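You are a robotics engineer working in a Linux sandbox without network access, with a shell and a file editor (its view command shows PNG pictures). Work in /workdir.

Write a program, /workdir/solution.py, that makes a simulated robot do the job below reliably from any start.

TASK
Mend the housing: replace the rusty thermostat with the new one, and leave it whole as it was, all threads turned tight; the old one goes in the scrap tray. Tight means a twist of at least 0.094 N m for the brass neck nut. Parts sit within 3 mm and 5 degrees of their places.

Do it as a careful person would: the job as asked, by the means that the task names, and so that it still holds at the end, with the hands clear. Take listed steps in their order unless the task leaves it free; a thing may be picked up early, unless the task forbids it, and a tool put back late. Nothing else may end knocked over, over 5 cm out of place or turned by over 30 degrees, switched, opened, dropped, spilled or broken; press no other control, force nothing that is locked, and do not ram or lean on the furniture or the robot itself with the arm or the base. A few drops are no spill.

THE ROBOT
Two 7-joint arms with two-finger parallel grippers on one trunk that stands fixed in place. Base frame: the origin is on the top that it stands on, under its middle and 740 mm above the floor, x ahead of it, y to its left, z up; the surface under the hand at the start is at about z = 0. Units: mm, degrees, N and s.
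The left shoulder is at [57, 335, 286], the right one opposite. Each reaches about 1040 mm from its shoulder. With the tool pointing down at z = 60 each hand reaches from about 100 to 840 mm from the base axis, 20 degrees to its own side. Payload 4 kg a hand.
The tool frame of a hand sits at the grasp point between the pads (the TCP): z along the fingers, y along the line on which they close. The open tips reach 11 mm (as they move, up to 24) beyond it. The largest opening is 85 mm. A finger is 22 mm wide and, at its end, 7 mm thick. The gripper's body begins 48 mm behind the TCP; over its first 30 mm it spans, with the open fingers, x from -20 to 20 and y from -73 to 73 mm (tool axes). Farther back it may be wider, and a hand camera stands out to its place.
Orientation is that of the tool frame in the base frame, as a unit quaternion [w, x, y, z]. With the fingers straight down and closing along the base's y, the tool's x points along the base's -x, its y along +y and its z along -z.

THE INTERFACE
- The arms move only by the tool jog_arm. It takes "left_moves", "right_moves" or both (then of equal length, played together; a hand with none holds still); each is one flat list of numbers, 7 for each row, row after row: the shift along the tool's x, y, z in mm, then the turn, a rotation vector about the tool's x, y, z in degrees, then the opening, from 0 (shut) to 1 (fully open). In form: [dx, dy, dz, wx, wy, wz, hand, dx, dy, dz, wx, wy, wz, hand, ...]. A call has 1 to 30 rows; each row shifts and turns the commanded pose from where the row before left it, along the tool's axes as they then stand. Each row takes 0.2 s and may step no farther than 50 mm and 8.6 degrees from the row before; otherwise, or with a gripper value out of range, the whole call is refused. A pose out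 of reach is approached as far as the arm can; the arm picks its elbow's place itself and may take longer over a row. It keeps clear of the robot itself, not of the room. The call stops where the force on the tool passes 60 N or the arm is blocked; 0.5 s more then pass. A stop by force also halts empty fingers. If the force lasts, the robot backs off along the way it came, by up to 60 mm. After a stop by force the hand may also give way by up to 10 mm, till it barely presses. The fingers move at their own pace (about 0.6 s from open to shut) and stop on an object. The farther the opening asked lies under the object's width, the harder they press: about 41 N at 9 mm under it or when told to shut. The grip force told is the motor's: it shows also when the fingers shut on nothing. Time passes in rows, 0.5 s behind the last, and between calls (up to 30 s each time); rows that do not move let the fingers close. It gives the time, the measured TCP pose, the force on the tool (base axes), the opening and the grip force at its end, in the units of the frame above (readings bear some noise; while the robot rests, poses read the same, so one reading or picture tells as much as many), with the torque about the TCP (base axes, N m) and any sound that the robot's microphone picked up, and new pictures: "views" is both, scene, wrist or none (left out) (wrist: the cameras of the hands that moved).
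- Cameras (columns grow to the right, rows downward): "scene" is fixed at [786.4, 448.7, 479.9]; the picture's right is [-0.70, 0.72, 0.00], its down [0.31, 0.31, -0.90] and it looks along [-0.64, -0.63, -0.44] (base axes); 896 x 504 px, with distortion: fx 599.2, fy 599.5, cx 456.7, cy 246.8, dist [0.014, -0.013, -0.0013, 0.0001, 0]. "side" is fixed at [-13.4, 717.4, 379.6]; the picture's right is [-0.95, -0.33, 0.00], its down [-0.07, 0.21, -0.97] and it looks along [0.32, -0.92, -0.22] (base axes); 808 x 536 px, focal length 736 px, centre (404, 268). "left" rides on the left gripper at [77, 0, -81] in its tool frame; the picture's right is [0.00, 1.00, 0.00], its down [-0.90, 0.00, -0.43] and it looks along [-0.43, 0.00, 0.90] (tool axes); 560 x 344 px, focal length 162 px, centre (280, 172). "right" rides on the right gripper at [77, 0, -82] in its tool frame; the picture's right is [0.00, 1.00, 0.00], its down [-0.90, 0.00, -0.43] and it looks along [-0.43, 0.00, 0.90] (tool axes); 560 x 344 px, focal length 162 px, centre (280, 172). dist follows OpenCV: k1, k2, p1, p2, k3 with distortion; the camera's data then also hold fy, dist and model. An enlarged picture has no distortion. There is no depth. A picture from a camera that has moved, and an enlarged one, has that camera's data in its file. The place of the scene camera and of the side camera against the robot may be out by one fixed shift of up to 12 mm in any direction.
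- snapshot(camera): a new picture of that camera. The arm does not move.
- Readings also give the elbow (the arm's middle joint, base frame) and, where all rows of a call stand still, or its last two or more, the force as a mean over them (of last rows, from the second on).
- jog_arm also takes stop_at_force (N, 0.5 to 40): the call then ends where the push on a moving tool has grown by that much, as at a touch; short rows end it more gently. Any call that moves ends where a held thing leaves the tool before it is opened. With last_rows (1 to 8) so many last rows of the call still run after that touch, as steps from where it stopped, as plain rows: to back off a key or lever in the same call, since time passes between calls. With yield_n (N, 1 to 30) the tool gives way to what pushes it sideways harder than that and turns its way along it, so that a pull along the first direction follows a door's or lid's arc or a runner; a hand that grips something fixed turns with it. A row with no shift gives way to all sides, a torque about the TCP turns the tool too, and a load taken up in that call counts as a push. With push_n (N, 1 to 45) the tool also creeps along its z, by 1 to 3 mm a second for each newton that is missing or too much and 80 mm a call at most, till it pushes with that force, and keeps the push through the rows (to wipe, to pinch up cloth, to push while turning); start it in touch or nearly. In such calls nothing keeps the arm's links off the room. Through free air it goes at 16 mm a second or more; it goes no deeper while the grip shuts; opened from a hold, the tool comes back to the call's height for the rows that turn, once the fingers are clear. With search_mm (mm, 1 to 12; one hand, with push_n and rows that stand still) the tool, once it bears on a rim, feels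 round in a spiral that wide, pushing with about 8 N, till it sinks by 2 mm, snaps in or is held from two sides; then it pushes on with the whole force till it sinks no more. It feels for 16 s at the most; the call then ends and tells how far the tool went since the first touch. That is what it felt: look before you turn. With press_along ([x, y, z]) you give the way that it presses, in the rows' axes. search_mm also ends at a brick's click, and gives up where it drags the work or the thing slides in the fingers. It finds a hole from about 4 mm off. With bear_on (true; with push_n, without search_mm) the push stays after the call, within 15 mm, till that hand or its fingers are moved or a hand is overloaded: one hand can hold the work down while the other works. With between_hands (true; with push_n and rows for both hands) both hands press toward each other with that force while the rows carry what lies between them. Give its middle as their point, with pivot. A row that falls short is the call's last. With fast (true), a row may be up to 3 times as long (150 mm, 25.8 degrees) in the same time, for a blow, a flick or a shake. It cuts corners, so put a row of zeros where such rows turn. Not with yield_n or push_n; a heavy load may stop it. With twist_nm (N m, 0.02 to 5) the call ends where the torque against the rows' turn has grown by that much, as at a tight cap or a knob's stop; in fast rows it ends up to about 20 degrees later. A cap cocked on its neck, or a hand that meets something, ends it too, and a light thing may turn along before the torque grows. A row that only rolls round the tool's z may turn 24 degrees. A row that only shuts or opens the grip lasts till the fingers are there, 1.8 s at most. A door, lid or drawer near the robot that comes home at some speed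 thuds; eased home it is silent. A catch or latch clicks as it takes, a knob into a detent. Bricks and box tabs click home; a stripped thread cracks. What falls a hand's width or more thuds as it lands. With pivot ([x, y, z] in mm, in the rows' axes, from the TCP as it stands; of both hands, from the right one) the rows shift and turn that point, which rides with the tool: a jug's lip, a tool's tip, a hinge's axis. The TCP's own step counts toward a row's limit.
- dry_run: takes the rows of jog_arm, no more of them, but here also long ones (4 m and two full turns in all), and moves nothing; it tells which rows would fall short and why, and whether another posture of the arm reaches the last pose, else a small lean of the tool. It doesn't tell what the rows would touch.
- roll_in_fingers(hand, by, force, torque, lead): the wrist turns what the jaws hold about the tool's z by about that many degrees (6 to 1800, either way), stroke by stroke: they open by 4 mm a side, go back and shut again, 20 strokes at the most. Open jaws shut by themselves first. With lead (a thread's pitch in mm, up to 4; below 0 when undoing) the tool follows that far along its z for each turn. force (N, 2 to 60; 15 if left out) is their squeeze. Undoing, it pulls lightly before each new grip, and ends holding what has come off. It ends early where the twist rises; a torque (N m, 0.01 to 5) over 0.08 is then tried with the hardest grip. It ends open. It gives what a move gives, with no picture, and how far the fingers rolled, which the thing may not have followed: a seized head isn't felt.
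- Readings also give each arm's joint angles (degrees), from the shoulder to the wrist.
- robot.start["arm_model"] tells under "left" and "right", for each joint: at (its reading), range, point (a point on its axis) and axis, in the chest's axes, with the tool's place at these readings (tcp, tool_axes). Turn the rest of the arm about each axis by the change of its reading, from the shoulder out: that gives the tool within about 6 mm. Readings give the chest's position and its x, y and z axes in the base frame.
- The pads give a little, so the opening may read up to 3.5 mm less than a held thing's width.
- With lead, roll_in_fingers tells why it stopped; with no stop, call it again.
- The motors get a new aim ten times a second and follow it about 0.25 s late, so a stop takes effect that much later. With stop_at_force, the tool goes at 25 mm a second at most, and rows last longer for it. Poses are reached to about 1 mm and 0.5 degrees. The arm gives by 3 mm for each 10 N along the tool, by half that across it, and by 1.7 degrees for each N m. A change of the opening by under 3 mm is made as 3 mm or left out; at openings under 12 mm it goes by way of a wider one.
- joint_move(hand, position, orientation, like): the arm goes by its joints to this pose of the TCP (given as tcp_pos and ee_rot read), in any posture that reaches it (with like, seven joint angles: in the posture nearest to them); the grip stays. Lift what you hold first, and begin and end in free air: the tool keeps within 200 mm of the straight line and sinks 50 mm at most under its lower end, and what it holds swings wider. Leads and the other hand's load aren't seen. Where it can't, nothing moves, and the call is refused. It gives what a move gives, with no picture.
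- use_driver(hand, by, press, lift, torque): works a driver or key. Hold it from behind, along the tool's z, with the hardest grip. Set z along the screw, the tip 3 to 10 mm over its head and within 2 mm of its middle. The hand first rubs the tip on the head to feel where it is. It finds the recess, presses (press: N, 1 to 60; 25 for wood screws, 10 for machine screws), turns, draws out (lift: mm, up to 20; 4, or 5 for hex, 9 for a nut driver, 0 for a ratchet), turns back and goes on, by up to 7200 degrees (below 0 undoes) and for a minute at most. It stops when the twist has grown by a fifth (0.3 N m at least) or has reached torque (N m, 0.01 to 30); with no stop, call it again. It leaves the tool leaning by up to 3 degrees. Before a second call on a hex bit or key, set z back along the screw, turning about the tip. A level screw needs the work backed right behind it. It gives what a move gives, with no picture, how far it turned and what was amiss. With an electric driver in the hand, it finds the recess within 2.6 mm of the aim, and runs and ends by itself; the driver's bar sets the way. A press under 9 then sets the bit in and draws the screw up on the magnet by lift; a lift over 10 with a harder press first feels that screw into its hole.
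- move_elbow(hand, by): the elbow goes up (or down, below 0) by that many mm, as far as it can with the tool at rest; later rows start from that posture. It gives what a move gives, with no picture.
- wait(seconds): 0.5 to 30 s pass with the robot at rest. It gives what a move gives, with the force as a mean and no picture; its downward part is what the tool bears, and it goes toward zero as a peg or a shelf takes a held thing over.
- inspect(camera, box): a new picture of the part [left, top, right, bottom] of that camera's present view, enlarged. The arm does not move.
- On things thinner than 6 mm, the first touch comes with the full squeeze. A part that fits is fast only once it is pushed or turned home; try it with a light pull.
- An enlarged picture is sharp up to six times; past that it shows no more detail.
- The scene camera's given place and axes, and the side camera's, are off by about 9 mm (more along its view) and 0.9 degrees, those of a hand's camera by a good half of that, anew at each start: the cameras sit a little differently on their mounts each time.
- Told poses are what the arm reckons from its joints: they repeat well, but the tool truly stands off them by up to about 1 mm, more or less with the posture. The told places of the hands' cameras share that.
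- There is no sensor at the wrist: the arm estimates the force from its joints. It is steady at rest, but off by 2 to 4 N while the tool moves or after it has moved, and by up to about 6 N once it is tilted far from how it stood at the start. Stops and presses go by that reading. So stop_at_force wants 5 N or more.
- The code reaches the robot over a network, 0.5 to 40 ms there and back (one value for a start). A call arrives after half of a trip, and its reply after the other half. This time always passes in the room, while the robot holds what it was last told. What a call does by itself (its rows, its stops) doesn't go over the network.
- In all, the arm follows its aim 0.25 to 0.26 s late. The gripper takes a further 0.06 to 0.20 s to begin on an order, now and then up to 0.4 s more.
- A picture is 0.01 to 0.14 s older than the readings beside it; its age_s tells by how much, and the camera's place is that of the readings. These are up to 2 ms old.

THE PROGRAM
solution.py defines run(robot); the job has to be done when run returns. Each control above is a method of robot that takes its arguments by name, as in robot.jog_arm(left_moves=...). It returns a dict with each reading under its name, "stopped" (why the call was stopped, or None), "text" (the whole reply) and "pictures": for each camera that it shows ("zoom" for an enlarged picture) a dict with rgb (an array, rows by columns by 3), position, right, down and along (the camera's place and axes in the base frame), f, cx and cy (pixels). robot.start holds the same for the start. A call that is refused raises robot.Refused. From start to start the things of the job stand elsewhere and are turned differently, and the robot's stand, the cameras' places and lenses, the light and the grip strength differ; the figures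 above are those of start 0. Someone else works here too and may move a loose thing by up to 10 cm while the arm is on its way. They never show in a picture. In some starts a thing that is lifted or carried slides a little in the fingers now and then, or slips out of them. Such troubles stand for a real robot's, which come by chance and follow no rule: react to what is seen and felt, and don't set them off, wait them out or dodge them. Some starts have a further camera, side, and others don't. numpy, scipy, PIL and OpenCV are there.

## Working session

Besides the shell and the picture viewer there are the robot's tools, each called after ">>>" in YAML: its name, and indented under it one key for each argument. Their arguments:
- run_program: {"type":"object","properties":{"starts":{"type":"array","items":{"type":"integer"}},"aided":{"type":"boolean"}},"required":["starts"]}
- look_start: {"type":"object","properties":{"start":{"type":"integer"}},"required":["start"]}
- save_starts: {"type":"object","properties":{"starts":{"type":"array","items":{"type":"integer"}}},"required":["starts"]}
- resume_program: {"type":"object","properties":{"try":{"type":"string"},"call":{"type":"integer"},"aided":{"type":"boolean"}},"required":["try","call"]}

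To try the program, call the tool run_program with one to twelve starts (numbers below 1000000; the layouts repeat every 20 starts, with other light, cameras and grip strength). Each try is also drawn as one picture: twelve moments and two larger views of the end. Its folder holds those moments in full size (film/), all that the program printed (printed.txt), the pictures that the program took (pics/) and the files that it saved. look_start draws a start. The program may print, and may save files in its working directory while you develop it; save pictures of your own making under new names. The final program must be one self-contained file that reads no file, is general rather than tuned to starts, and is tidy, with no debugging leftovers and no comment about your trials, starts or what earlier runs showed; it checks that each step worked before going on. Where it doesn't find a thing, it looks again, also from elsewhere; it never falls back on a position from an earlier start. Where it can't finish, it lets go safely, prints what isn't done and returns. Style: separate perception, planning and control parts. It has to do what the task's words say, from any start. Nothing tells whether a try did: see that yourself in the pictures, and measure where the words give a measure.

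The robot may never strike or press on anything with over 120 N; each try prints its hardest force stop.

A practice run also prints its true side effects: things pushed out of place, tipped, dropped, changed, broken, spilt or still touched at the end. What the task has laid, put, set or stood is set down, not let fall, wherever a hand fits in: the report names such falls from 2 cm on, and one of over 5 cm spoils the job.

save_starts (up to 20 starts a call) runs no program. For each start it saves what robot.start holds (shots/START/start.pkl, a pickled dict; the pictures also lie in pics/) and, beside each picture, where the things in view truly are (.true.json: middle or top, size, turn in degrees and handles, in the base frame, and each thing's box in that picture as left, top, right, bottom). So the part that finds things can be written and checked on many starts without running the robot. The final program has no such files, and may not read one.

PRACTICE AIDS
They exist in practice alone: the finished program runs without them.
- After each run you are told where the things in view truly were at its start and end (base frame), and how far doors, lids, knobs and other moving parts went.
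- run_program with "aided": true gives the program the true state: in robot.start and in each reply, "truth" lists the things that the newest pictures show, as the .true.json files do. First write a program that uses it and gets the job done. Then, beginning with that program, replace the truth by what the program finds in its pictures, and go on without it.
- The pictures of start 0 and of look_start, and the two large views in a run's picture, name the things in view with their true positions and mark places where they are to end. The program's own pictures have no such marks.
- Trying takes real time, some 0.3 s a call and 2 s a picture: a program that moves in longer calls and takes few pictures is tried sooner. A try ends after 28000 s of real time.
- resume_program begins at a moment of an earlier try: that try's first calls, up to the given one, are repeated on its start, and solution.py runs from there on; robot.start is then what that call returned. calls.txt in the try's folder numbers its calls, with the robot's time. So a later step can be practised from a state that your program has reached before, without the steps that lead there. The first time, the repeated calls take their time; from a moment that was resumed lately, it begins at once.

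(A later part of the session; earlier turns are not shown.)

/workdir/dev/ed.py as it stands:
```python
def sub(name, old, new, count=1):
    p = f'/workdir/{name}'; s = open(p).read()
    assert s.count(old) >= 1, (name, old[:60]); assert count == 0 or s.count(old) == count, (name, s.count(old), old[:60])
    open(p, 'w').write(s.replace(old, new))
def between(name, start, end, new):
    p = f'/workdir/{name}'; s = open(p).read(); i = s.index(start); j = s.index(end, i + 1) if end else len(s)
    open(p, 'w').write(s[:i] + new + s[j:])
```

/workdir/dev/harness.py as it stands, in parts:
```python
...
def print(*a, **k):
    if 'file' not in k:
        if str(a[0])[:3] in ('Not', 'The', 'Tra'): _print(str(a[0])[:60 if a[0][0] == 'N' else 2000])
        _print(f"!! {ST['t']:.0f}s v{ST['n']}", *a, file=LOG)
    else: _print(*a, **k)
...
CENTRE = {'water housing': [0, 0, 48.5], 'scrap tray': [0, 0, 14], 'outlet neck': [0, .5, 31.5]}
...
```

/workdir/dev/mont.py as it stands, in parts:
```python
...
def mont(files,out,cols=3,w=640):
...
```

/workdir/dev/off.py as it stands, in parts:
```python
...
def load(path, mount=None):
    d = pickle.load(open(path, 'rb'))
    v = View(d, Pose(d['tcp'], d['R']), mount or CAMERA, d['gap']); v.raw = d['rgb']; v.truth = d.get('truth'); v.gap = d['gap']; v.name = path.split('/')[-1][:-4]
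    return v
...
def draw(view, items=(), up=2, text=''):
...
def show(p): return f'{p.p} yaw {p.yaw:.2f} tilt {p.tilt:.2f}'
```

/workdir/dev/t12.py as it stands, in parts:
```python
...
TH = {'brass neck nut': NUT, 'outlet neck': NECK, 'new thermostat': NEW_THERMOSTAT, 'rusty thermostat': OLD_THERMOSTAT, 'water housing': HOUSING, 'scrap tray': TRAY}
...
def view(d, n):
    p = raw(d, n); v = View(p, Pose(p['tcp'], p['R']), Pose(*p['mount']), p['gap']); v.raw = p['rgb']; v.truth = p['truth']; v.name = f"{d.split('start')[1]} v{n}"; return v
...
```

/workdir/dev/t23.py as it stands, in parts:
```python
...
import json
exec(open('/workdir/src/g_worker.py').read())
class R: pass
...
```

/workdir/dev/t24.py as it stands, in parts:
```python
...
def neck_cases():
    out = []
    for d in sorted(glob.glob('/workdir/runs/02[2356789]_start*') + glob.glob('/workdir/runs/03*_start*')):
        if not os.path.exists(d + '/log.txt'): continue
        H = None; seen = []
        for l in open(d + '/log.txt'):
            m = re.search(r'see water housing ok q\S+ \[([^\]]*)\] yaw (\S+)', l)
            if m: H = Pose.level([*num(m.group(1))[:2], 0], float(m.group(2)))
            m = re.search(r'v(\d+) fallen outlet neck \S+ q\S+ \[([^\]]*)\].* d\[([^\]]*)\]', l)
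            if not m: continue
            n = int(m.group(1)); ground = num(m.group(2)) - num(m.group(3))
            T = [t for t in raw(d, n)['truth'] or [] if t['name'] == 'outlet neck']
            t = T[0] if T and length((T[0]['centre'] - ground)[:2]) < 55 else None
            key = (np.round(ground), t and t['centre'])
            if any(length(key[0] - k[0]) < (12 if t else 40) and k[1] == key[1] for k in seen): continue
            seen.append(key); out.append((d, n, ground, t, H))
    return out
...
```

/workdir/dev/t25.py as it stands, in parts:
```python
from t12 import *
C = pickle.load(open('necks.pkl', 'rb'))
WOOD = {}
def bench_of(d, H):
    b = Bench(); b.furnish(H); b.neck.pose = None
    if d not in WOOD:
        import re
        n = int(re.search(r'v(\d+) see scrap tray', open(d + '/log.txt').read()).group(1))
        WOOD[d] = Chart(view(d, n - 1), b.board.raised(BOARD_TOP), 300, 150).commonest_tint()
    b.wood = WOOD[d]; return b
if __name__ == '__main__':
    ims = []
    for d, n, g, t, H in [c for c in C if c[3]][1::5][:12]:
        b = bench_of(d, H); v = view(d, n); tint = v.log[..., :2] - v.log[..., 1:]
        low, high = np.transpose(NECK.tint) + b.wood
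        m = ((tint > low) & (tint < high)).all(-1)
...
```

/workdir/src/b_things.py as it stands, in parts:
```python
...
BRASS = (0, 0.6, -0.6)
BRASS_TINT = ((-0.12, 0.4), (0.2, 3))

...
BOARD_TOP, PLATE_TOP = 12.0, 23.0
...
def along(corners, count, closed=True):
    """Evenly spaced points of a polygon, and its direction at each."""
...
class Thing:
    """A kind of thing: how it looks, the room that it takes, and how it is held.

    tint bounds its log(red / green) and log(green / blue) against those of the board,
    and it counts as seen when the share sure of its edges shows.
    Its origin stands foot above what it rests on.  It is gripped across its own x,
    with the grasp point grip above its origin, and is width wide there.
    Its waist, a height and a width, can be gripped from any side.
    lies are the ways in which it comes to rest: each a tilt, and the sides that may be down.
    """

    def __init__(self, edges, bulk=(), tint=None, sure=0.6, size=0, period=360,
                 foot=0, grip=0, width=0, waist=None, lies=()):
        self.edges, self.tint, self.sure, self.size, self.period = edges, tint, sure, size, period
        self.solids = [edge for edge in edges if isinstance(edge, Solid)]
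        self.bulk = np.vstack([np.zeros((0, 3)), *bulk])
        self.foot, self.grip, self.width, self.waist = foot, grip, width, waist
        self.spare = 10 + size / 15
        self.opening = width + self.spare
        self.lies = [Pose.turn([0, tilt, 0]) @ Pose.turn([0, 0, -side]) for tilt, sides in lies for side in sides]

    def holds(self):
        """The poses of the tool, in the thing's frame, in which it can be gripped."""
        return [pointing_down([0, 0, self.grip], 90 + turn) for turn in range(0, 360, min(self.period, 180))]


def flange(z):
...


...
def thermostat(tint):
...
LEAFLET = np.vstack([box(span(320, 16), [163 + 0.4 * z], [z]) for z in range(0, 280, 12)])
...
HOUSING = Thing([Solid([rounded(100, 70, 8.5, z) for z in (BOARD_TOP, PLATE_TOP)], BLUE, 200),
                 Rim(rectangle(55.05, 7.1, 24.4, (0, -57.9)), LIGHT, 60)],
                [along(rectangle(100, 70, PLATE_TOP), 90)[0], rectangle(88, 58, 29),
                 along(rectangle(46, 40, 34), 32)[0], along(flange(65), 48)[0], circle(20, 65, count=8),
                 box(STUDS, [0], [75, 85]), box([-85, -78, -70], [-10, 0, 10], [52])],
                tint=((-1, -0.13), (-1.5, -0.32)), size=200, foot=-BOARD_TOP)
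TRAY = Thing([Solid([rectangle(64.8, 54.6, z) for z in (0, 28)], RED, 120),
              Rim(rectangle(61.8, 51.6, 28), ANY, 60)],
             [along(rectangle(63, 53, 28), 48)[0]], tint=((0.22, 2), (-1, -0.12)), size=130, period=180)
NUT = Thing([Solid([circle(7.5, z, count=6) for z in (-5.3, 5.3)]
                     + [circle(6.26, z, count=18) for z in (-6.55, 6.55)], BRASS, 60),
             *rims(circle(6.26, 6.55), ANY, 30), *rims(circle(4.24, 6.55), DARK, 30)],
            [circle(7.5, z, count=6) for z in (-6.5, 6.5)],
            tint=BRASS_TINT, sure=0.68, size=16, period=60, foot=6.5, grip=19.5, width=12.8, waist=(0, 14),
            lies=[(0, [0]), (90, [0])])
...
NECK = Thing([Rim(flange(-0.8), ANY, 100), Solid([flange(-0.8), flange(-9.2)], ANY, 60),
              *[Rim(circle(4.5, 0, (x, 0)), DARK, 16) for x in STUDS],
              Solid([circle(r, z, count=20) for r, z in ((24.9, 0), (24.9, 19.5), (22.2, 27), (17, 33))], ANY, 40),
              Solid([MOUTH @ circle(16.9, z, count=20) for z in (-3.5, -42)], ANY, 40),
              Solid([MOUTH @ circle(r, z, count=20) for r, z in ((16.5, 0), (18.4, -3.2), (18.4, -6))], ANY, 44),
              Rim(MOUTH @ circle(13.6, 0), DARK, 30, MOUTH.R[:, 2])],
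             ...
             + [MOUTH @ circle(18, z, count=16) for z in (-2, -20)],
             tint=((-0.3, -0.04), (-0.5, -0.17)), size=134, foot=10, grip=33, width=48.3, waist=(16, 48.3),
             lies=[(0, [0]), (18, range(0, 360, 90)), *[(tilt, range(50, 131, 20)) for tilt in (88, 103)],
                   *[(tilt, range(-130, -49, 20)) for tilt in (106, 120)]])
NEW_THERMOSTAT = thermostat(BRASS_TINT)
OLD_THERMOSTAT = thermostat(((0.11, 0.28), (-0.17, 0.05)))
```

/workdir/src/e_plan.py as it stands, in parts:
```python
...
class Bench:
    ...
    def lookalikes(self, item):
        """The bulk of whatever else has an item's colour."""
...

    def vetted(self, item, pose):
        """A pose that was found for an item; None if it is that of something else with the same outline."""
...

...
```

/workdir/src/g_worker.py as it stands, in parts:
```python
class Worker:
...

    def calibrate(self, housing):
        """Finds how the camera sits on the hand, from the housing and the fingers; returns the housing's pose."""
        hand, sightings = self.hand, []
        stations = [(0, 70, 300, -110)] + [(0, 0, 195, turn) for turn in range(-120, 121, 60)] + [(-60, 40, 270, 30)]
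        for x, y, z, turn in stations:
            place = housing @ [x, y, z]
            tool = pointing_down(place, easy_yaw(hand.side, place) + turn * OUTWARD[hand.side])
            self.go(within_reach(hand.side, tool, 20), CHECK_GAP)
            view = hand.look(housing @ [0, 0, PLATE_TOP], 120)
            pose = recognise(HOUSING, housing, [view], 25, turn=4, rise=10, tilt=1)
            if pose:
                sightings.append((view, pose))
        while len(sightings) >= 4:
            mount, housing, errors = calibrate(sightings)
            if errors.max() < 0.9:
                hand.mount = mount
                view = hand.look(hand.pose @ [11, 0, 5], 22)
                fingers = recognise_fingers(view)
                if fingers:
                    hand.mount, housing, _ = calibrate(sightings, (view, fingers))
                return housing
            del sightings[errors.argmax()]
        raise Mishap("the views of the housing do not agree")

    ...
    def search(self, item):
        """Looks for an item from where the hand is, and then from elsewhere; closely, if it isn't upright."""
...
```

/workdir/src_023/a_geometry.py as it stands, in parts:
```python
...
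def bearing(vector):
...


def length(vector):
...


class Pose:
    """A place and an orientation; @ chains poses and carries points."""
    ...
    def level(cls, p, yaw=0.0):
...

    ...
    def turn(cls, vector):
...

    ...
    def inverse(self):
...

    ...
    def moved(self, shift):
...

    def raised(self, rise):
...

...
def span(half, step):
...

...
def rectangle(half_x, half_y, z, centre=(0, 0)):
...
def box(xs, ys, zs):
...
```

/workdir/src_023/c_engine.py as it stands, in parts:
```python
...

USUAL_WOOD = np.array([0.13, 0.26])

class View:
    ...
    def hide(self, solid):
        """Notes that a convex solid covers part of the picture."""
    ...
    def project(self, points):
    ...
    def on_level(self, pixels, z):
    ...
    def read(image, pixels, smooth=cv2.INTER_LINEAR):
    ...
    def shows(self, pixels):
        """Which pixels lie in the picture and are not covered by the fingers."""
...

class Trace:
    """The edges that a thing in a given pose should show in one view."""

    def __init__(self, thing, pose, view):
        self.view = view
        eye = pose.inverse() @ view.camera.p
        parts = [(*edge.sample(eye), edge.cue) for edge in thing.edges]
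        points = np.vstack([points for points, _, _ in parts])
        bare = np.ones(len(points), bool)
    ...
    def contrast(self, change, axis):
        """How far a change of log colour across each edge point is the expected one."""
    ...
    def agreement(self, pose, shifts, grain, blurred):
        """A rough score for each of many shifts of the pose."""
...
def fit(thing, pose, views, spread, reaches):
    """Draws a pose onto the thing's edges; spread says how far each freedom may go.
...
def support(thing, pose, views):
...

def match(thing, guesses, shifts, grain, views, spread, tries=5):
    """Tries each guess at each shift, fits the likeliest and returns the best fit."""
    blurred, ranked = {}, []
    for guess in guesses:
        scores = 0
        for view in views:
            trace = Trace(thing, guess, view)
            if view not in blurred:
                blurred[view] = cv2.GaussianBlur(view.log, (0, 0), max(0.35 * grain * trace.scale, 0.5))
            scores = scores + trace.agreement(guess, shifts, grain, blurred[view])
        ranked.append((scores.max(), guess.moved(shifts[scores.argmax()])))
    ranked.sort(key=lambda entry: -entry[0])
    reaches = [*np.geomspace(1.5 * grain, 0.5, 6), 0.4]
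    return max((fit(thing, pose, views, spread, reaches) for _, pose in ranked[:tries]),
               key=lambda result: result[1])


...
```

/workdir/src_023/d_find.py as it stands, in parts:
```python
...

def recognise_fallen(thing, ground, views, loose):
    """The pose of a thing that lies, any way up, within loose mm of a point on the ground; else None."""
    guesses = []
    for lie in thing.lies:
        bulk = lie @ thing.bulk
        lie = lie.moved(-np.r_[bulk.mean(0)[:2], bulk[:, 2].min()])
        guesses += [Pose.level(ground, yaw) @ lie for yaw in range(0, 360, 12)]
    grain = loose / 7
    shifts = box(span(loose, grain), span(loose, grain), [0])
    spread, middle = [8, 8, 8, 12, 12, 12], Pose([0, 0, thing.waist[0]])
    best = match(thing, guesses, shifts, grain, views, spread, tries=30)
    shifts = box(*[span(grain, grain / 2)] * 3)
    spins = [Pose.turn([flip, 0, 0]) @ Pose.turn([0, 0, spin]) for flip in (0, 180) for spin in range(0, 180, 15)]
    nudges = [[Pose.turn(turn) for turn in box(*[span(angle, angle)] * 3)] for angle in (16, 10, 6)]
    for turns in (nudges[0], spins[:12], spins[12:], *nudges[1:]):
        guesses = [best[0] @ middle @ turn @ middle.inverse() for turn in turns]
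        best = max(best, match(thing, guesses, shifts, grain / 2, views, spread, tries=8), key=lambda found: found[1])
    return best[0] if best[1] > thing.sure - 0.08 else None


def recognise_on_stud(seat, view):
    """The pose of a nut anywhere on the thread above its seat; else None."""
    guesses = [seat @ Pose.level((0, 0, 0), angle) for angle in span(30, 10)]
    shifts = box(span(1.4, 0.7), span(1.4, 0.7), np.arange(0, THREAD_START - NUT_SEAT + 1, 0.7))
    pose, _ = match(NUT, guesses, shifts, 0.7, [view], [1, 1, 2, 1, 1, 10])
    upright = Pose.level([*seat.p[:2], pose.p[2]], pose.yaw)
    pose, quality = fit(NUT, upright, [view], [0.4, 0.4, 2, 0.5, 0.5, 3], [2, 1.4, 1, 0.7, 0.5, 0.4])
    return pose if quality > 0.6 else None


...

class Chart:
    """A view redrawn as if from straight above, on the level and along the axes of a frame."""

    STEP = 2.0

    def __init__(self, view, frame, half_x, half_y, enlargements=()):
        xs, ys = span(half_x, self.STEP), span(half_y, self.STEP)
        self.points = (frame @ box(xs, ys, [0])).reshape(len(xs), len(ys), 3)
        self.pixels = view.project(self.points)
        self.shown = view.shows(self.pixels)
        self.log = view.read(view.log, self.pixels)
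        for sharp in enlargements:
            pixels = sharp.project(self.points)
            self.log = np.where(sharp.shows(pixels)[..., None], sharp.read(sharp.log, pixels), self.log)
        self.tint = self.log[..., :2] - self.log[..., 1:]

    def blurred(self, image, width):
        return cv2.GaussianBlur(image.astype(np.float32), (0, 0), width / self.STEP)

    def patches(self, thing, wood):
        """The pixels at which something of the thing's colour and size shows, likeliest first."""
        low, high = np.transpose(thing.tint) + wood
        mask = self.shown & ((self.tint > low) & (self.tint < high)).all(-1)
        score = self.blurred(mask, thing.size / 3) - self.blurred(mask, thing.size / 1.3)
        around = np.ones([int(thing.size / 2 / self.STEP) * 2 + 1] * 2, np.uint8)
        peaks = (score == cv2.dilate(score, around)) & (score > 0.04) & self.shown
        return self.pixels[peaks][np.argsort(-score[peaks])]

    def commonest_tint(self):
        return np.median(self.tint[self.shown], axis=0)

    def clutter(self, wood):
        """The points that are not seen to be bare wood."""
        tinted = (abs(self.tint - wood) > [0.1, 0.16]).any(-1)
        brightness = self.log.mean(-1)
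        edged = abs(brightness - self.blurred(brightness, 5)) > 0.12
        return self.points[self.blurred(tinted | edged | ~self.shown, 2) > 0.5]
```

View /tmp/m1.png

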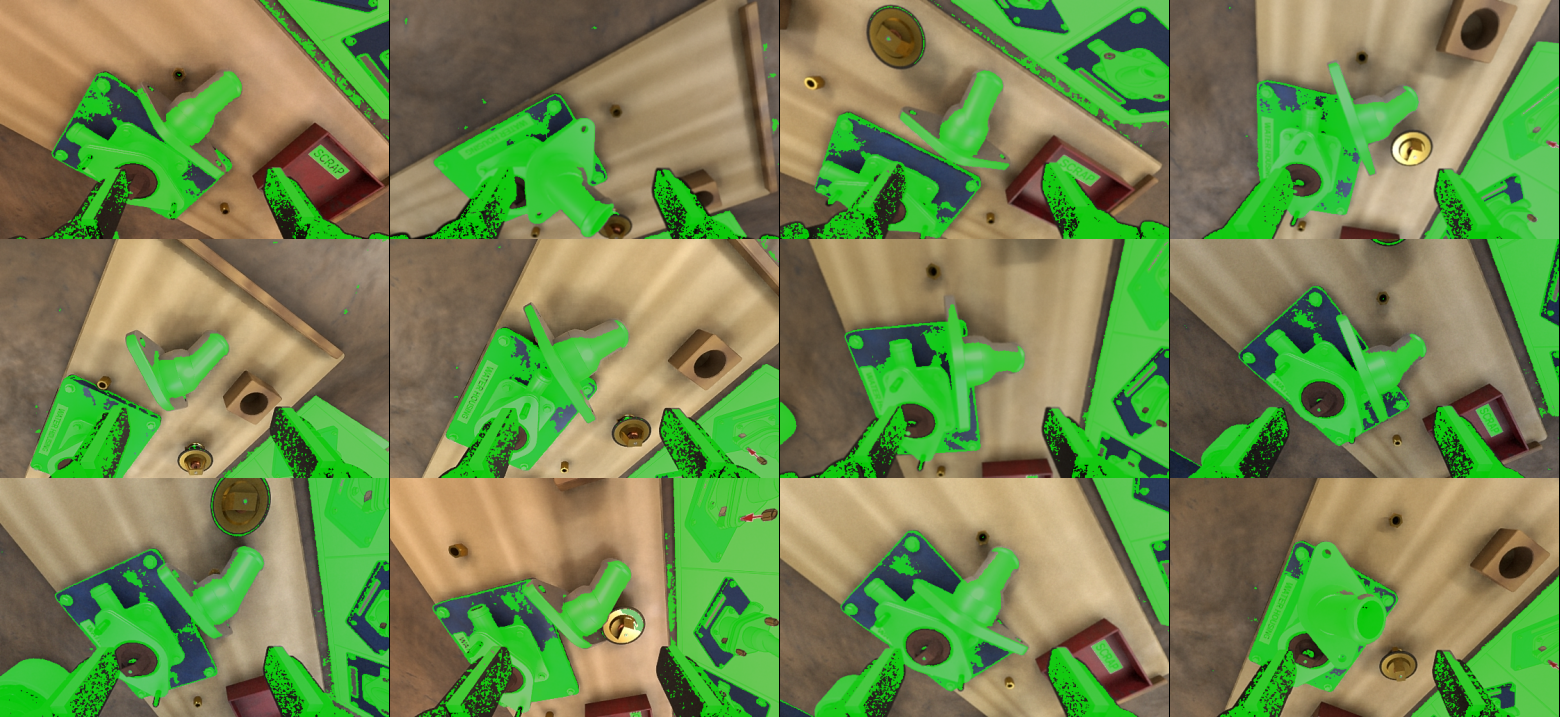

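```bash
cd /workdir/dev && cat > t26.py <<'EOF'
from t25 import *
from multiprocessing import Pool
groups_ = {}
for d, n, g, t, H in C:
    if t: groups_.setdefault((d, tuple(t['centre']), t['tilt']), []).append((n, g, t))
def solve(key):
    d, c, tilt = key; L = sorted(groups_[key], key=lambda e: length((e[1] - c)[:2])); n = L[0][0]
    vs = [view(d, n), view(d, n + 1)]; G = []
    for yaw in range(0, 360, 8):
        for side in range(0, 360, 10):
            R = Pose.level((0, 0, 0), yaw) @ Pose.turn([0, tilt, 0]) @ Pose.turn([0, 0, -side])
            P = R.moved(np.array(c) - R @ CENTRE['outlet neck'])
            z = (P @ NECK.bulk)[:, 2].min()
            if -6 < z < 30 or tilt < 25: G.append(P)
    pose, q = match(NECK, G, box(*[span(2, 2)] * 3), 3, vs, [2, 2, 2, 6, 6, 6], tries=25)
    return key, (pose.p, pose.R, q, length(pose @ CENTRE['outlet neck'] - c))
if __name__ == '__main__':
    with Pool(2) as p: res = dict(p.map(solve, list(groups_)))
    pickle.dump(res, open('neck_true.pkl', 'wb'))
    for k, (p, R, q, e) in res.items():
        P = Pose(p, R); down = R.T @ [0, 0, -1]
        print(k[0][-12:], k[2], f'q{q:.2f} e{e:.1f} tilt {P.tilt:.0f} side {bearing(down):.0f} zmin {(P @ NECK.bulk)[:, 2].min():.0f}')
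EOF
time OMP_NUM_THREADS=1 python t26.py
```

```text
023_start400 121 q0.83 e1.3 tilt 122 side -117 zmin 10
023_start404 89 q0.63 e0.9 tilt 90 side 116 zmin 10
023_start405 19 q0.73 e0.3 tilt 19 side 147 zmin 41
023_start405 18 q0.77 e0.3 tilt 18 side 154 zmin 42
023_start405 13 q0.80 e1.4 tilt 13 side 64 zmin 11
023_start409 88 q0.72 e0.6 tilt 88 side 90 zmin 11
023_start419 121 q0.69 e1.7 tilt 122 side -63 zmin 11
025_start600 88 q0.68 e1.2 tilt 88 side 89 zmin 11
025_start601 101 q0.67 e0.6 tilt 101 side 64 zmin 12
025_start602 7 q0.84 e0.9 tilt 7 side -21 zmin 12
025_start602 101 q0.67 e1.2 tilt 99 side 91 zmin 12
025_start604 101 q0.63 e0.8 tilt 102 side 66 zmin 11
025_start605 89 q0.77 e1.0 tilt 89 side 64 zmin 11
025_start605 88 q0.75 e0.3 tilt 88 side 90 zmin 11
025_start605 98 q0.64 e0.7 tilt 97 side 110 zmin 13
025_start605 89 q0.72 e0.8 tilt 89 side 64 zmin 10
025_start606 101 q0.52 e1.2 tilt 102 side 117 zmin 11
025_start608 10 q0.88 e0.4 tilt 10 side 91 zmin 11
025_start608 101 q0.68 e0.7 tilt 100 side 90 zmin 12
025_start608 89 q0.73 e0.9 tilt 89 side 64 zmin 10
025_start609 89 q0.65 e1.1 tilt 89 side 64 zmin 11
025_start610 89 q0.69 e0.6 tilt 89 side 64 zmin 10
025_start613 90 q0.71 e0.9 tilt 90 side 117 zmin 12
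025_start615 102 q0.59 e0.8 tilt 100 side 109 zmin 12
025_start615 89 q0.63 e0.9 tilt 89 side 116 zmin 10
025_start619 19 q0.45 e0.7 tilt 19 side 146 zmin 42
025_start619 139 q0.82 e1.5 tilt 139 side -89 zmin 1
real	1m5.535s
user	1m58.053s
sys	0m0.242s
```

```bash
cd /workdir/dev && cat > t27.py <<'EOF'
from t25 import *
from multiprocessing import Pool
TRUE = pickle.load(open('neck_true.pkl', 'rb'))
LIES = [(0, [0]), (16, range(0, 360, 60)), (89, (64, 90, 116)), (101, (64, 90, 116)), (121, (-63, -117)), (106, (-63, -90, -117)), (139, [-90])]
LIES = [Pose.turn([0, t, 0]) @ Pose.turn([0, 0, -s]) for t, ss in LIES for s in ss]
def bright_of(d, b):
    import re
    n = int(re.search(r'v(\d+) see scrap tray', open(d + '/log.txt').read()).group(1))
    ch = Chart(view(d, n - 1), b.board.raised(BOARD_TOP), 300, 150); return np.median(ch.log.mean(-1)[ch.shown])
def one(c):
    d, n, g, t, H = c; b = bench_of(d, H); B = bright_of(d, b); P = Pose(*TRUE[(d, tuple(t['centre']), t['tilt'])][:2])
    vs = [view(d, n), view(d, n + 1)]; loose = 48; grain = 6; ims = {}
    for v in vs:
        tint = v.log[..., :2] - v.log[..., 1:]; low, high = np.transpose(NECK.tint) + b.wood
        m = ((tint > low) & (tint < high)).all(-1) & (v.log.mean(-1) > B - 0.5)
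        keep = v.clear.copy(); v.hide(b.housing.bulk[HOUSING.bulk[:, 2] > 30]); v.hide(b.board @ LEAFLET)
        m = np.where(v.clear > 0, m, 0.4 * np.maximum(m, 1 - keep)); v.clear = keep
        sc = v.f / (v.camera.inverse() @ g)[2]
        ims[v] = cv2.GaussianBlur(np.dstack([v.log, m]).astype(np.float32), (0, 0), .35 * grain * sc)
    shifts = box(span(loose, grain), span(loose, grain), [0]); res = []
    for lie in LIES:
        bulk = lie @ NECK.bulk; lie = lie.moved(-np.r_[bulk.mean(0)[:2], bulk[:, 2].min()])
        for yaw in range(0, 360, 12):
            G = Pose.level([*g[:2], 12 if t['tilt'] > 25 else g[2]], yaw) @ lie; S = 0
            for v in vs:
                tr = Trace(NECK, G, v); px = v.project((G @ tr.points)[None] + shifts[:, None]); ac = tr.outward * .7 * grain * tr.scale
                a, o = v.read(ims[v], px - ac), v.read(ims[v], px + ac); f = tr.contrast((a - o)[..., :3], 0); f = f / (f + .2)
                sh = v.shows(px - ac) & v.shows(px + ac); N = len(tr.points)
                S = S + np.array([(sh * f).sum(1) / np.maximum(sh.sum(1), .4 * N), (sh * f).sum(1) / np.maximum(sh.sum(1), .8 * N),
                                  (sh * f * a[..., 3]).sum(1) / np.maximum(sh.sum(1), .8 * N), a[..., 3].mean(1),
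                                  (sh * f).sum(1) / np.maximum(sh.sum(1), .4 * N) * a[..., 3].mean(1), (a[..., 3] - .5 * o[..., 3]).mean(1),
                                  (sh * f).sum(1) / np.maximum(sh.sum(1), .4 * N) + (a[..., 3] - .5 * o[..., 3]).mean(1)])
            near = [np.linalg.norm(G.moved(shifts[k]) @ NECK.bulk - P @ NECK.bulk, axis=1).mean() for k in S.argmax(1)]
            res.append((S.max(1), near))
    sc, near = np.array([r[0] for r in res]), np.array([r[1] for r in res])
    ranks = [int(np.argmax(np.r_[near[np.argsort(-sc[:, k]), k] < 12, True])) for k in range(sc.shape[1])]
    return f"{d[-3:]} {n} t{t['tilt']}", ranks
if __name__ == '__main__':
    with Pool(2) as p: R = p.map(one, [c for c in C if c[3] and c[3]['centre'][2] < 70])
    A = np.array([r[1] for r in R])
    for n, r in R:
        if min(r) > 0 or r[4] > 3 or r[6] > 3: print(n, r)
    print(len(A), (A == 0).sum(0), (A < 5).sum(0), (A < 30).sum(0))
EOF
time OMP_NUM_THREADS=1 python t27.py
```

```text
404 69 t89 [162, 162, 69, 75, 106, 13, 34]
600 42 t88 [94, 94, 111, 44, 52, 7, 5]
600 50 t88 [199, 198, 41, 17, 16, 2, 2]
600 65 t88 [56, 55, 19, 10, 12, 2, 3]
602 110 t101 [157, 157, 7, 14, 5, 7, 4]
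602 128 t101 [283, 283, 5, 8, 5, 1, 1]
602 140 t101 [570, 570, 26, 48, 23, 11, 8]
604 34 t101 [176, 176, 8, 89, 23, 0, 0]
604 275 t101 [132, 132, 21, 104, 24, 6, 0]
605 44 t89 [51, 51, 191, 352, 218, 66, 58]
605 58 t88 [157, 157, 106, 83, 84, 4, 17]
605 76 t88 [260, 260, 79, 26, 29, 0, 1]
605 106 t88 [81, 81, 96, 30, 49, 0, 3]
605 116 t88 [33, 32, 102, 72, 50, 3, 4]
605 142 t98 [65, 64, 20, 14, 4, 0, 0]
605 180 t89 [344, 344, 278, 138, 300, 15, 62]
605 198 t89 [570, 570, 179, 188, 153, 0, 12]
606 52 t101 [144, 144, 26, 95, 32, 0, 0]
606 77 t101 [152, 144, 4, 45, 10, 0, 0]
606 314 t101 [193, 192, 2, 258, 9, 0, 0]
608 60 t101 [42, 42, 1, 5, 1, 4, 1]
608 80 t101 [24, 24, 3, 4, 1, 2, 1]
608 82 t101 [147, 147, 1, 4, 1, 1, 1]
608 88 t101 [23, 23, 2, 2, 2, 3, 2]
608 206 t89 [111, 111, 155, 207, 125, 39, 41]
608 217 t89 [266, 266, 67, 63, 80, 12, 31]
608 227 t89 [218, 217, 127, 97, 112, 17, 37]
608 245 t89 [189, 189, 164, 74, 570, 22, 191]
609 44 t89 [239, 239, 110, 134, 94, 20, 24]
609 61 t89 [302, 300, 81, 91, 56, 22, 15]
609 87 t89 [278, 277, 55, 36, 30, 5, 8]
609 94 t89 [570, 570, 122, 370, 124, 38, 50]
610 68 t89 [48, 48, 287, 418, 255, 114, 94]
613 36 t90 [85, 85, 67, 570, 79, 12, 4]
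613 53 t90 [120, 120, 223, 570, 158, 66, 19]
613 63 t90 [138, 136, 2, 55, 5, 1, 0]
613 78 t90 [247, 247, 18, 88, 20, 1, 0]
615 56 t102 [13, 13, 5, 21, 2, 9, 1]
615 145 t89 [176, 176, 61, 98, 84, 22, 26]
615 162 t89 [207, 207, 35, 18, 11, 6, 5]
615 172 t89 [209, 207, 21, 26, 21, 2, 3]
615 190 t89 [325, 325, 26, 26, 21, 5, 6]
619 62 t139 [2, 2, 0, 570, 0, 570, 570]
619 71 t139 [570, 570, 570, 570, 570, 570, 570]
619 80 t139 [570, 570, 570, 570, 570, 570, 570]
619 343 t139 [48, 46, 1, 214, 5, 0, 0]
54 [ 2  2  6  4  8 13 16] [ 5  5 16  9 15 28 31] [10 10 29 22 31 46 42]
real	5m5.975s
user	9m49.092s
sys	0m0.523s
```

```bash
cd /workdir/dev && cat > t28.py <<'EOF'
from t27 import *
c = [c for c in C if c[0].endswith('605') and c[1] == 58][0]; d, n, g, t, H = c
P = Pose(*TRUE[(d, tuple(t['centre']), t['tilt'])][:2]); vs = [view(d, n), view(d, n + 1)]; grain = 6
bl = {v: cv2.GaussianBlur(v.log, (0, 0), .35 * grain * Trace(NECK, P, v).scale) for v in vs}
print('true', [Trace(NECK, P, v).agreement(P, np.zeros((1, 3)), grain, bl[v]) for v in vs], [len(Trace(NECK, P, v).points) for v in vs])
shifts = box(span(48, grain), span(48, grain), [0]); R = []
for i, lie in enumerate(LIES):
    bulk = lie @ NECK.bulk; lie = lie.moved(-np.r_[bulk.mean(0)[:2], bulk[:, 2].min()])
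    for yaw in range(0, 360, 12):
        G = Pose.level([*g[:2], 12], yaw) @ lie
        S = sum(Trace(NECK, G, v).agreement(G, shifts, grain, bl[v]) for v in vs); G = G.moved(shifts[S.argmax()])
        R.append((S.max(), i, yaw, np.linalg.norm(G @ NECK.bulk - P @ NECK.bulk, axis=1).mean(), G))
R.sort(key=lambda r: -r[0])
for r in R[:5] + sorted(R, key=lambda r: r[3])[:3]: print(np.round(r[:4], 2))
mont([draw(v, [(NECK, G)], 2, '') for G in (P, R[0][4], sorted(R, key=lambda r: r[3])[0][4]) for v in vs], '/tmp/m1.png', 2, 600)
EOF
python t28.py
```

```text
true [array([0.47]), array([0.46])] [238, 240]
[ 1.06  9.   48.   65.65]
[ 1.06 15.   36.   74.77]
[ 1.04 12.   48.   65.02]
[ 1.03 11.   36.   71.18]
[ 1.02 16.   48.   75.78]
[  0.89   8.   144.     2.59]
[  0.85   8.   156.     9.84]
[  0.93   8.   132.    15.4 ]
```

View /tmp/m1.png

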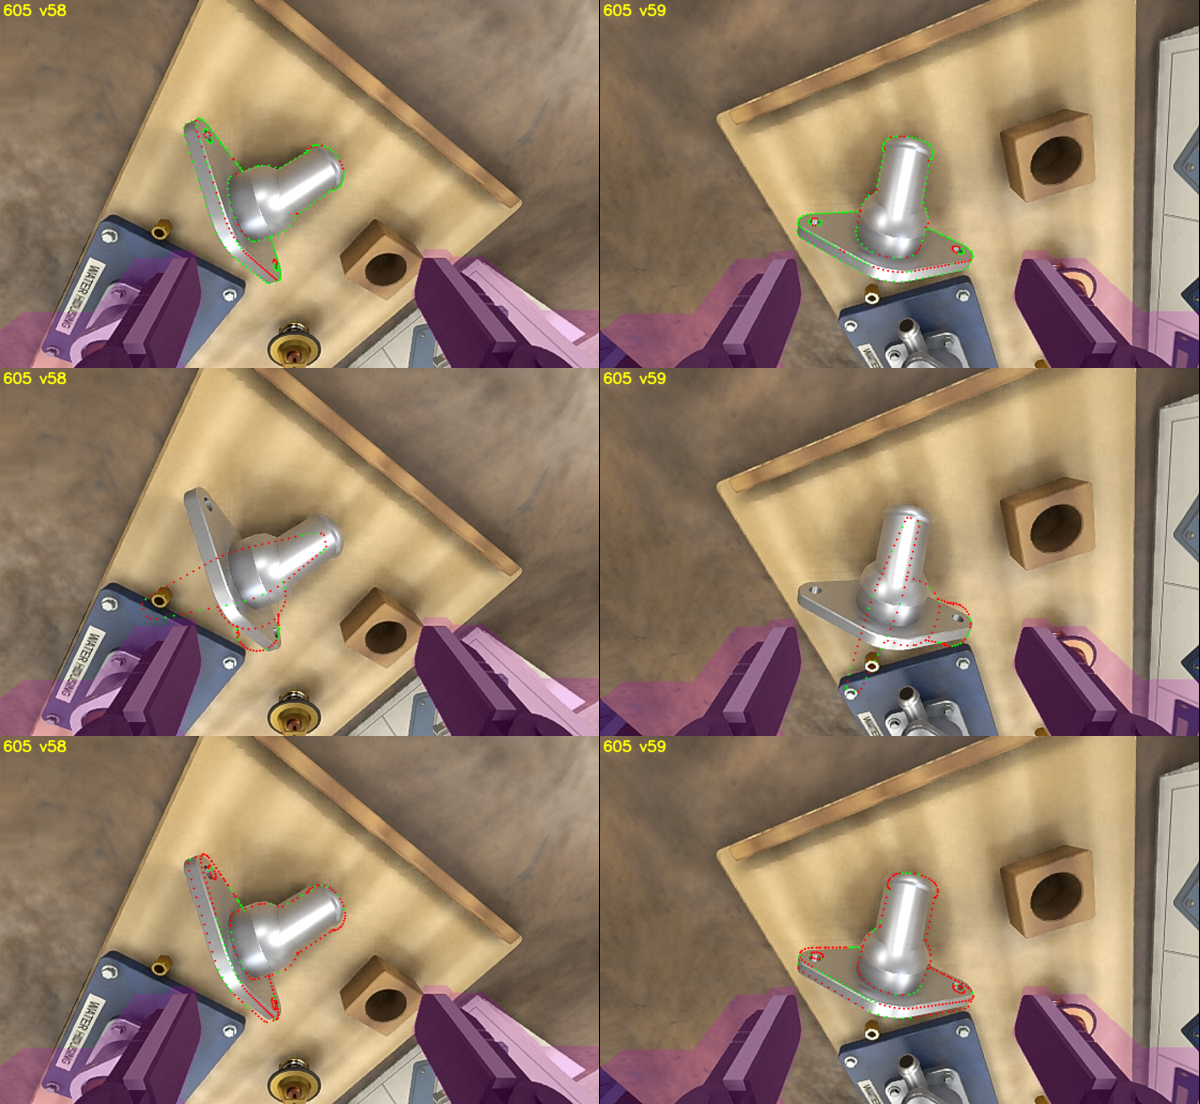

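```bash
cd /workdir && cp -r src src_025 && python - <<'EOF'
import sys; sys.path.insert(0,'/workdir/dev')
from ed import *
B, E, F, P, W = 'src/b_things.py', 'src/c_engine.py', 'src/d_find.py', 'src/e_plan.py', 'src/g_worker.py'
sub(E, 'USUAL_WOOD = np.array([0.13, 0.26])', 'USUAL_WOOD = np.array([0.13, 0.26, 5.0])')
sub(B, "BRASS_TINT = ((-0.12, 0.4), (0.2, 3))", "BRASS_TINT = ((-0.12, 0.4), (0.2, 3), (-9, 9))")
sub(B, "tint=((-1, -0.13), (-1.5, -0.32))", "tint=((-1, -0.13), (-1.5, -0.32), (-9, 9))")
sub(B, """[along(rectangle(63, 53, 28), 48)[0]], tint=((0.22, 2), (-1, -0.12)), size""", """[along(rectangle(63, 53, 28), 48)[0]], tint=((0.22, 2), (-1, -0.12), (-9, 9)), size""")
sub(B, "thermostat(((0.11, 0.28), (-0.17, 0.05)))", "thermostat(((0.11, 0.28), (-0.17, 0.05), (-9, 9)))")
between(B, "             tint=((-0.3, -0.04), (-0.5, -0.17))", "NEW_THERMOSTAT =", """             tint=((-0.3, -0.03), (-0.5, -0.14), (-0.5, 9)),
             size=134, foot=10, grip=33, width=48.3, waist=(16, 48.3),
             lies=[(0, [0]), (16, range(0, 360, 60)), *[(tilt, (64, 90, 116)) for tilt in (89, 101)],
                   *[(tilt, (-63, -90, -117)) for tilt in (106, 121)], (139, [-90])])
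""")
sub(B, "tint bounds its log(red / green) and log(green / blue) against those of the board,", "tint bounds its log(red / green), log(green / blue) and log brightness against those of the board,")
between(F, 'class Chart:', None, '')
s = open('/workdir/' + F).read().rstrip() + '\n'; open('/workdir/' + F, 'w').write(s)
sub(E, 'class Trace:', '''class Chart:
    """A view redrawn as if from straight above, on the level and along the axes of a frame."""

    def __init__(self, view, frame, half_x, half_y, step=2.0, enlargements=()):
        xs, ys = span(half_x, step), span(half_y, step)
        self.view, self.frame, self.step = view, frame, step
        self.points = (frame @ box(xs, ys, [0])).reshape(len(xs), len(ys), 3)
        self.pixels = view.project(self.points)
        self.shown = view.shows(self.pixels)
        log = view.read(view.log, self.pixels)
        for sharp in enlargements:
            pixels = sharp.project(self.points)
            log = np.where(sharp.shows(pixels)[..., None], sharp.read(sharp.log, pixels), log)
        self.tint = np.dstack([log[..., :2] - log[..., 1:], log.mean(-1)])

    def blurred(self, image, width):
        return cv2.GaussianBlur(image.astype(np.float32), (0, 0), width / self.step)

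    def silhouette(self, solids):
        """Where some convex solids would show."""
        image, view = np.zeros(self.shown.shape, np.float32), self.view
        for solid in solids:
            level = self.frame.inverse() @ view.on_level(view.project(solid), self.frame.p[2])
            cells = np.round(level[:, 1::-1] / self.step).astype(np.int32) + np.int32(image.shape[::-1]) // 2
            cv2.fillConvexPoly(image, cv2.convexHull(cells), 1)
        return image

    def coloured(self, thing, wood):
        low, high = np.transpose(thing.tint) + wood
        return self.shown & ((self.tint > low) & (self.tint < high)).all(-1)

    def likeness(self, thing, wood, lookalikes):
        """Above 0 where a thing's colour shows and no lookalike accounts for it, below 0 on other colours."""
        return np.float32(np.where(self.coloured(thing, wood), 1 - self.silhouette(lookalikes), -0.6 * self.shown))

    def patches(self, thing, wood, lookalikes=()):
        """The pixels at which something of the thing's colour and size shows, likeliest first."""
        mask = self.likeness(thing, wood, lookalikes) > 0
        score = self.blurred(mask, thing.size / 3) - self.blurred(mask, thing.size / 1.3)
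        around = np.ones([int(thing.size / 2 / self.step) * 2 + 1] * 2, np.uint8)
        peaks = (score == cv2.dilate(score, around)) & (score > 0.04) & self.shown
        return self.pixels[peaks][np.argsort(-score[peaks])]

    def commonest_tint(self):
        return np.median(self.tint[self.shown], axis=0)

    def clutter(self, wood):
        """The points that are not seen to be bare wood."""
        tinted = (abs(self.tint - wood)[..., :2] > [0.1, 0.16]).any(-1)
        edged = abs(self.tint[..., 2] - self.blurred(self.tint[..., 2], 5)) > 0.12
        return self.points[self.blurred(tinted | edged | ~self.shown, 2) > 0.5]


class Trace:''')
sub(E, 'def calibrate(', '''def place_by_colour(thing, guesses, charts, likenesses, loose):
    """Each guess, shifted to where its silhouette best covers the thing's colour; the best come first."""
    reach, ranked = int(loose / charts[0].step), []
    for guess in guesses:
        solids, scores = [guess @ solid.corners for solid in thing.solids], 0
        for chart, likeness in zip(charts, likenesses):
            silhouette = chart.silhouette(solids)[reach:-reach, reach:-reach]
            scores = scores + cv2.matchTemplate(likeness, silhouette, cv2.TM_CCORR)
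        shift = np.subtract(np.unravel_index(scores.argmax(), scores.shape), reach) * charts[0].step
        ranked.append((scores.max(), guess.moved([*shift, 0])))
    return [guess for _, guess in sorted(ranked, key=lambda entry: -entry[0])]


def calibrate(''')
EOF
cd dev && cat > t29.py <<'EOF'
from t25 import *
from multiprocessing import Pool
TRUE = pickle.load(open('neck_true.pkl', 'rb'))
def one(c):
    d, n, g, t, H = c; b = bench_of(d, H); P = Pose(*TRUE[(d, tuple(t['centre']), t['tilt'])][:2]); thing = NECK
    vs = [view(d, n), view(d, n + 1)]; loose = 55; guesses = []; t0 = time.time()
    for lie in thing.lies:
        bulk = lie @ thing.bulk
        lie = lie.moved(-np.r_[bulk.mean(0)[:2], bulk[:, 2].min()])
        guesses += [Pose.level(g, yaw) @ lie for yaw in range(0, 360, 12)]
    half = 0.8 * thing.size + loose
    charts = [Chart(v, Pose(g).raised(thing.size / 5), half, half, thing.size / 50) for v in vs]
    L = [ch.likeness(thing, b.wood, b.lookalikes(b.neck)) for ch in charts]
    R = place_by_colour(thing, guesses, charts, L, loose)
    near = np.array([np.linalg.norm(G @ NECK.bulk - P @ NECK.bulk, axis=1).mean() for G in R])
    return f"{d[-3:]} {n} t{t['tilt']}", int(np.argmax(np.r_[near < 12, True])), int(np.argmax(np.r_[near < 18, True])), round(time.time() - t0, 1)
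if __name__ == '__main__':
    with Pool(2) as p: R = p.map(one, [c for c in C if c[3]])
    print(*[r for r in R if r[1] > 3], sep='\n'); A = np.array([r[1:3] for r in R]); print(len(A), (A == 0).sum(0), (A < 5).sum(0), (A < 30).sum(0))
EOF
time OMP_NUM_THREADS=1 python t29.py
```

```text
('405 65 t19', 600, 600, 0.9)
('405 82 t19', 600, 600, 1.0)
('405 91 t19', 600, 600, 1.0)
('405 100 t19', 600, 600, 1.0)
('405 110 t19', 600, 600, 1.0)
('405 164 t18', 600, 600, 1.0)
('602 110 t101', 12, 10, 1.0)
('602 128 t101', 14, 10, 1.0)
('604 34 t101', 600, 1, 1.0)
('604 275 t101', 600, 1, 1.0)
('606 52 t101', 35, 0, 1.2)
('608 60 t101', 6, 5, 1.1)
('608 82 t101', 6, 6, 1.1)
('608 88 t101', 10, 4, 1.1)
('619 52 t19', 600, 600, 1.1)
('619 54 t19', 600, 600, 1.1)
('619 80 t139', 600, 0, 1.1)
62 [34 37] [45 50] [50 54]
real	0m34.071s
user	1m6.615s
sys	0m0.272s
```

```bash
cd /workdir && python - <<'EOF'
import sys; sys.path.insert(0,'/workdir/dev')
from ed import *
B, E, F, P, W = 'src/b_things.py', 'src/c_engine.py', 'src/d_find.py', 'src/e_plan.py', 'src/g_worker.py'
between(F, 'def recognise_fallen', '    spins = ', '''def recognise_fallen(thing, ground, views, wood, lookalikes):
    """The pose of a thing that lies, any way up, near a point on the ground; else None."""
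    guesses, loose, grain = [], thing.size / 3 + 6, thing.size / 40 + 1
    for lie in thing.lies:
        bulk = lie @ thing.bulk
        lie = lie.moved(-np.r_[bulk.mean(0)[:2], bulk[:, 2].min()])
        guesses += [Pose.level(ground + [0, 0, rise], yaw) @ lie
                    for yaw in range(0, 360, 12) for rise in (0, thing.size / 6)]
    half = 0.8 * thing.size + loose
    charts = [Chart(view, Pose(ground).raised(thing.size / 4), half, half, thing.size / 50) for view in views]
    guesses = place_by_colour(thing, guesses, charts, [chart.likeness(thing, wood, lookalikes) for chart in charts], loose)
    spread, middle = [8, 8, 8, 12, 12, 12], Pose([0, 0, thing.waist[0]])
    shifts = box(*[span(grain, grain / 2)] * 3)
    best = match(thing, guesses[:30], shifts, grain, views, spread, tries=30)
''')
EOF
cd dev && cat > t30.py <<'EOF'
from t25 import *
import t20
from multiprocessing import Pool
def cases(word):
    out = []
    if word == 'neck': out += [(d, [n, n + 1], 'outlet neck', g, t, H) for d, n, g, t, H in C]
    import re
    for d, ns, name, g, t in t20.cases(word):
        if word == 'neck' and '020_' not in d: continue
        m = re.findall(r'see water housing ok q\S+ \[([^\]]*)\] yaw (\S+)', open(d + '/log.txt').read())[4]
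        out.append((d, ns, name, g, t, Pose.level([*np.array(m[0].split(), float)[:2], 0], float(m[1]))))
    return out
def one(c):
    d, ns, name, g, t, H = c; b = bench_of(d, H); th = TH[name]; item = {NECK: b.neck, NUT: b.nuts[0], NEW_THERMOSTAT: b.new, OLD_THERMOSTAT: b.old}[th]
    for it in b.nuts + [b.old]: it.pose = None
    vs = [view(d, n) for n in ns]; sure, th.sure = th.sure, -1; t0 = time.time()
    if g[2] + th.size / 4 < 50:
        for v in vs: v.hide(H @ np.vstack([flange(55), flange(65)]))
    pose = recognise_fallen(th, g, vs, b.wood, b.lookalikes(item)); th.sure = sure; q = support(th, pose, vs)
    if t is None: return None, q if b.vetted(item, pose) else 0, ''
    err = length(pose @ CENTRE.get(name, [0, 0, 0]) - t['centre']); ok = err < 3.5 and abs(pose.tilt - t['tilt']) < 8
    return ok, q, f"{vs[0].name} q{q:.2f} {pose.tilt:.0f}/{t['tilt']} e{err:.0f} {time.time() - t0:.0f}s"
if __name__ == '__main__':
    word = sys.argv[1]; K = cases(word); sure = TH[K[0][2]].sure - .08
    K = [c for c in K if c[4]] + [c for c in K if not c[4]][::int(sys.argv[2]) if len(sys.argv) > 2 else 1000]
    with Pool(2) as p: R = p.map(one, K, 1)
    print('BAD:', *[r[2] for r in R if r[0] is not None and not r[0]], sep=' | '); print('LOW:', *[r[2] for r in R if r[0] and r[1] < sure + .04], sep=' | ')
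    print('false', np.sort([r[1] for r in R if r[0] is None]).round(2)[::-1][:10]); print(sum(bool(r[0]) and r[1] > sure for r in R), 'of', sum(r[0] is not None for r in R), R[0][2])
EOF
export OMP_NUM_THREADS=1; time python t30.py neck 4
```

```text
BAD: | 609 v44 q0.40 139/89 e11 5s | 619 v54 q0.43 165/19 e49 5s
LOW: | 606 v314 q0.53 101/101 e1 5s | 615 v172 q0.56 89/89 e1 5s | 619 v52 q0.54 17/19 e2 5s
false [0.47 0.45 0.44 0.43 0.42 0.42 0.41 0.41 0.4  0.4 ]
64 of 66 400 v50 q0.84 122/121 e1 4s
real	3m22.319s
user	6m36.626s
sys	0m0.785s
```

```bash
cd /workdir/dev; export OMP_NUM_THREADS=1; time python t30.py thermostat 3; time python t30.py nut 3
```

```text
BAD: | 210 v44 q0.35 138/30 e6 4s | 316 v51 q0.59 117/62 e7 4s
LOW: | 317 v112 q0.55 30/30 e1 4s
false [0.39 0.37 0.32 0.29 0.29 0.28 0.27 0.25 0.24 0.21]
20 of 22 201 v38 q0.61 135/136 e0 4s
BAD: | 203 v21 q0.81 0/180 e1 2s | 203 v28 q0.90 0/180 e1 2s
LOW:
false [0.24 0.16]
14 of 16 200 v21 q0.79 90/90 e1 2s
real	1m4.254s
user	2m6.642s
sys	0m0.393s

real	0m17.698s
user	0m34.172s
sys	0m0.292s
```

```bash
cd /workdir && python - <<'EOF'
import sys; sys.path.insert(0,'/workdir/dev')
from ed import *
F = 'src/d_find.py'
between(F, 'def recognise_fallen', 'def recognise_on_stud', '''def recognise_fallen(thing, ground, views, wood, lookalikes):
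    """The pose of a thing that lies, any way up, near a point on the ground; else None."""
    guesses, loose, grain = [], thing.size / 3 + 6, thing.size / 35 + 0.7
    for lie in thing.lies:
        bulk = lie @ thing.bulk
        lie = lie.moved(-np.r_[bulk.mean(0)[:2], bulk[:, 2].min()])
        guesses += [Pose.level(ground, yaw) @ lie for yaw in range(0, 360, 12)]
    half = 0.8 * thing.size + loose
    charts = [Chart(view, Pose(ground).raised(thing.size / 4), half, half, thing.size / 50) for view in views]
    placed = place_by_colour(thing, guesses + [guess.raised(thing.size / 6) for guess in guesses], charts,
                             [chart.likeness(thing, wood, lookalikes) for chart in charts], loose)
    spread, middle = [8, 8, 8, 12, 12, 12], Pose([0, 0, thing.waist[0]])
    near, far = box(*[span(grain, grain / 2)] * 3), box(span(7 * grain, grain), span(7 * grain, grain), [0])
    best = better(match(thing, placed[:30], near, grain, views, spread, tries=30),
                  match(thing, guesses, far, grain, views, spread, tries=20))
    spins = [Pose.turn([flip, 0, 0]) @ Pose.turn([0, 0, spin]) for flip in (0, 180) for spin in range(0, 180, 15)]
    nudges = [[Pose.turn(turn) for turn in box(*[span(angle, angle)] * 3)] for angle in (16, 10, 6)]
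    for turns in (nudges[0], spins[:12], spins[12:], *nudges[1:]):
        guesses = [best[0] @ middle @ turn @ middle.inverse() for turn in turns]
        best = better(best, match(thing, guesses, near, grain / 2, views, spread, tries=8))
    pose, quality = best
    if thing is NUT and pose.tilt > 90:
        pose = pose @ Pose.turn([180, 0, 0])
    return pose if quality > thing.sure - 0.08 else None


''')
E = 'src/c_engine.py'
sub(E, '''    return max((fit(thing, pose, views, spread, reaches) for _, pose in ranked[:tries]),
               key=lambda result: result[1])''', '''    return better(*[fit(thing, pose, views, spread, reaches) for _, pose in ranked[:tries]])''')
sub(E, 'def match(', '''def better(*fits):
    return max(fits, key=lambda found: found[1])


def match(''')
EOF
cd dev; export OMP_NUM_THREADS=1; python t30.py thermostat 3; python t30.py nut 3;  python t30.py neck 5
```

```text
BAD:
LOW: | 317 v112 q0.55 30/30 e1 10s
false [0.33 0.32 0.32 0.3  0.29 0.29 0.27 0.25 0.23 0.22]
22 of 22 201 v38 q0.60 135/136 e0 10s
BAD: | 203 v21 q0.81 0/180 e1 2s | 203 v28 q0.90 0/180 e1 3s
LOW:
false [0.25 0.24]
14 of 16 200 v21 q0.79 90/90 e1 2s
Still running in the background as job /tmp/bash_jobs.1000/22a28765cea5 (pid 7824).
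```

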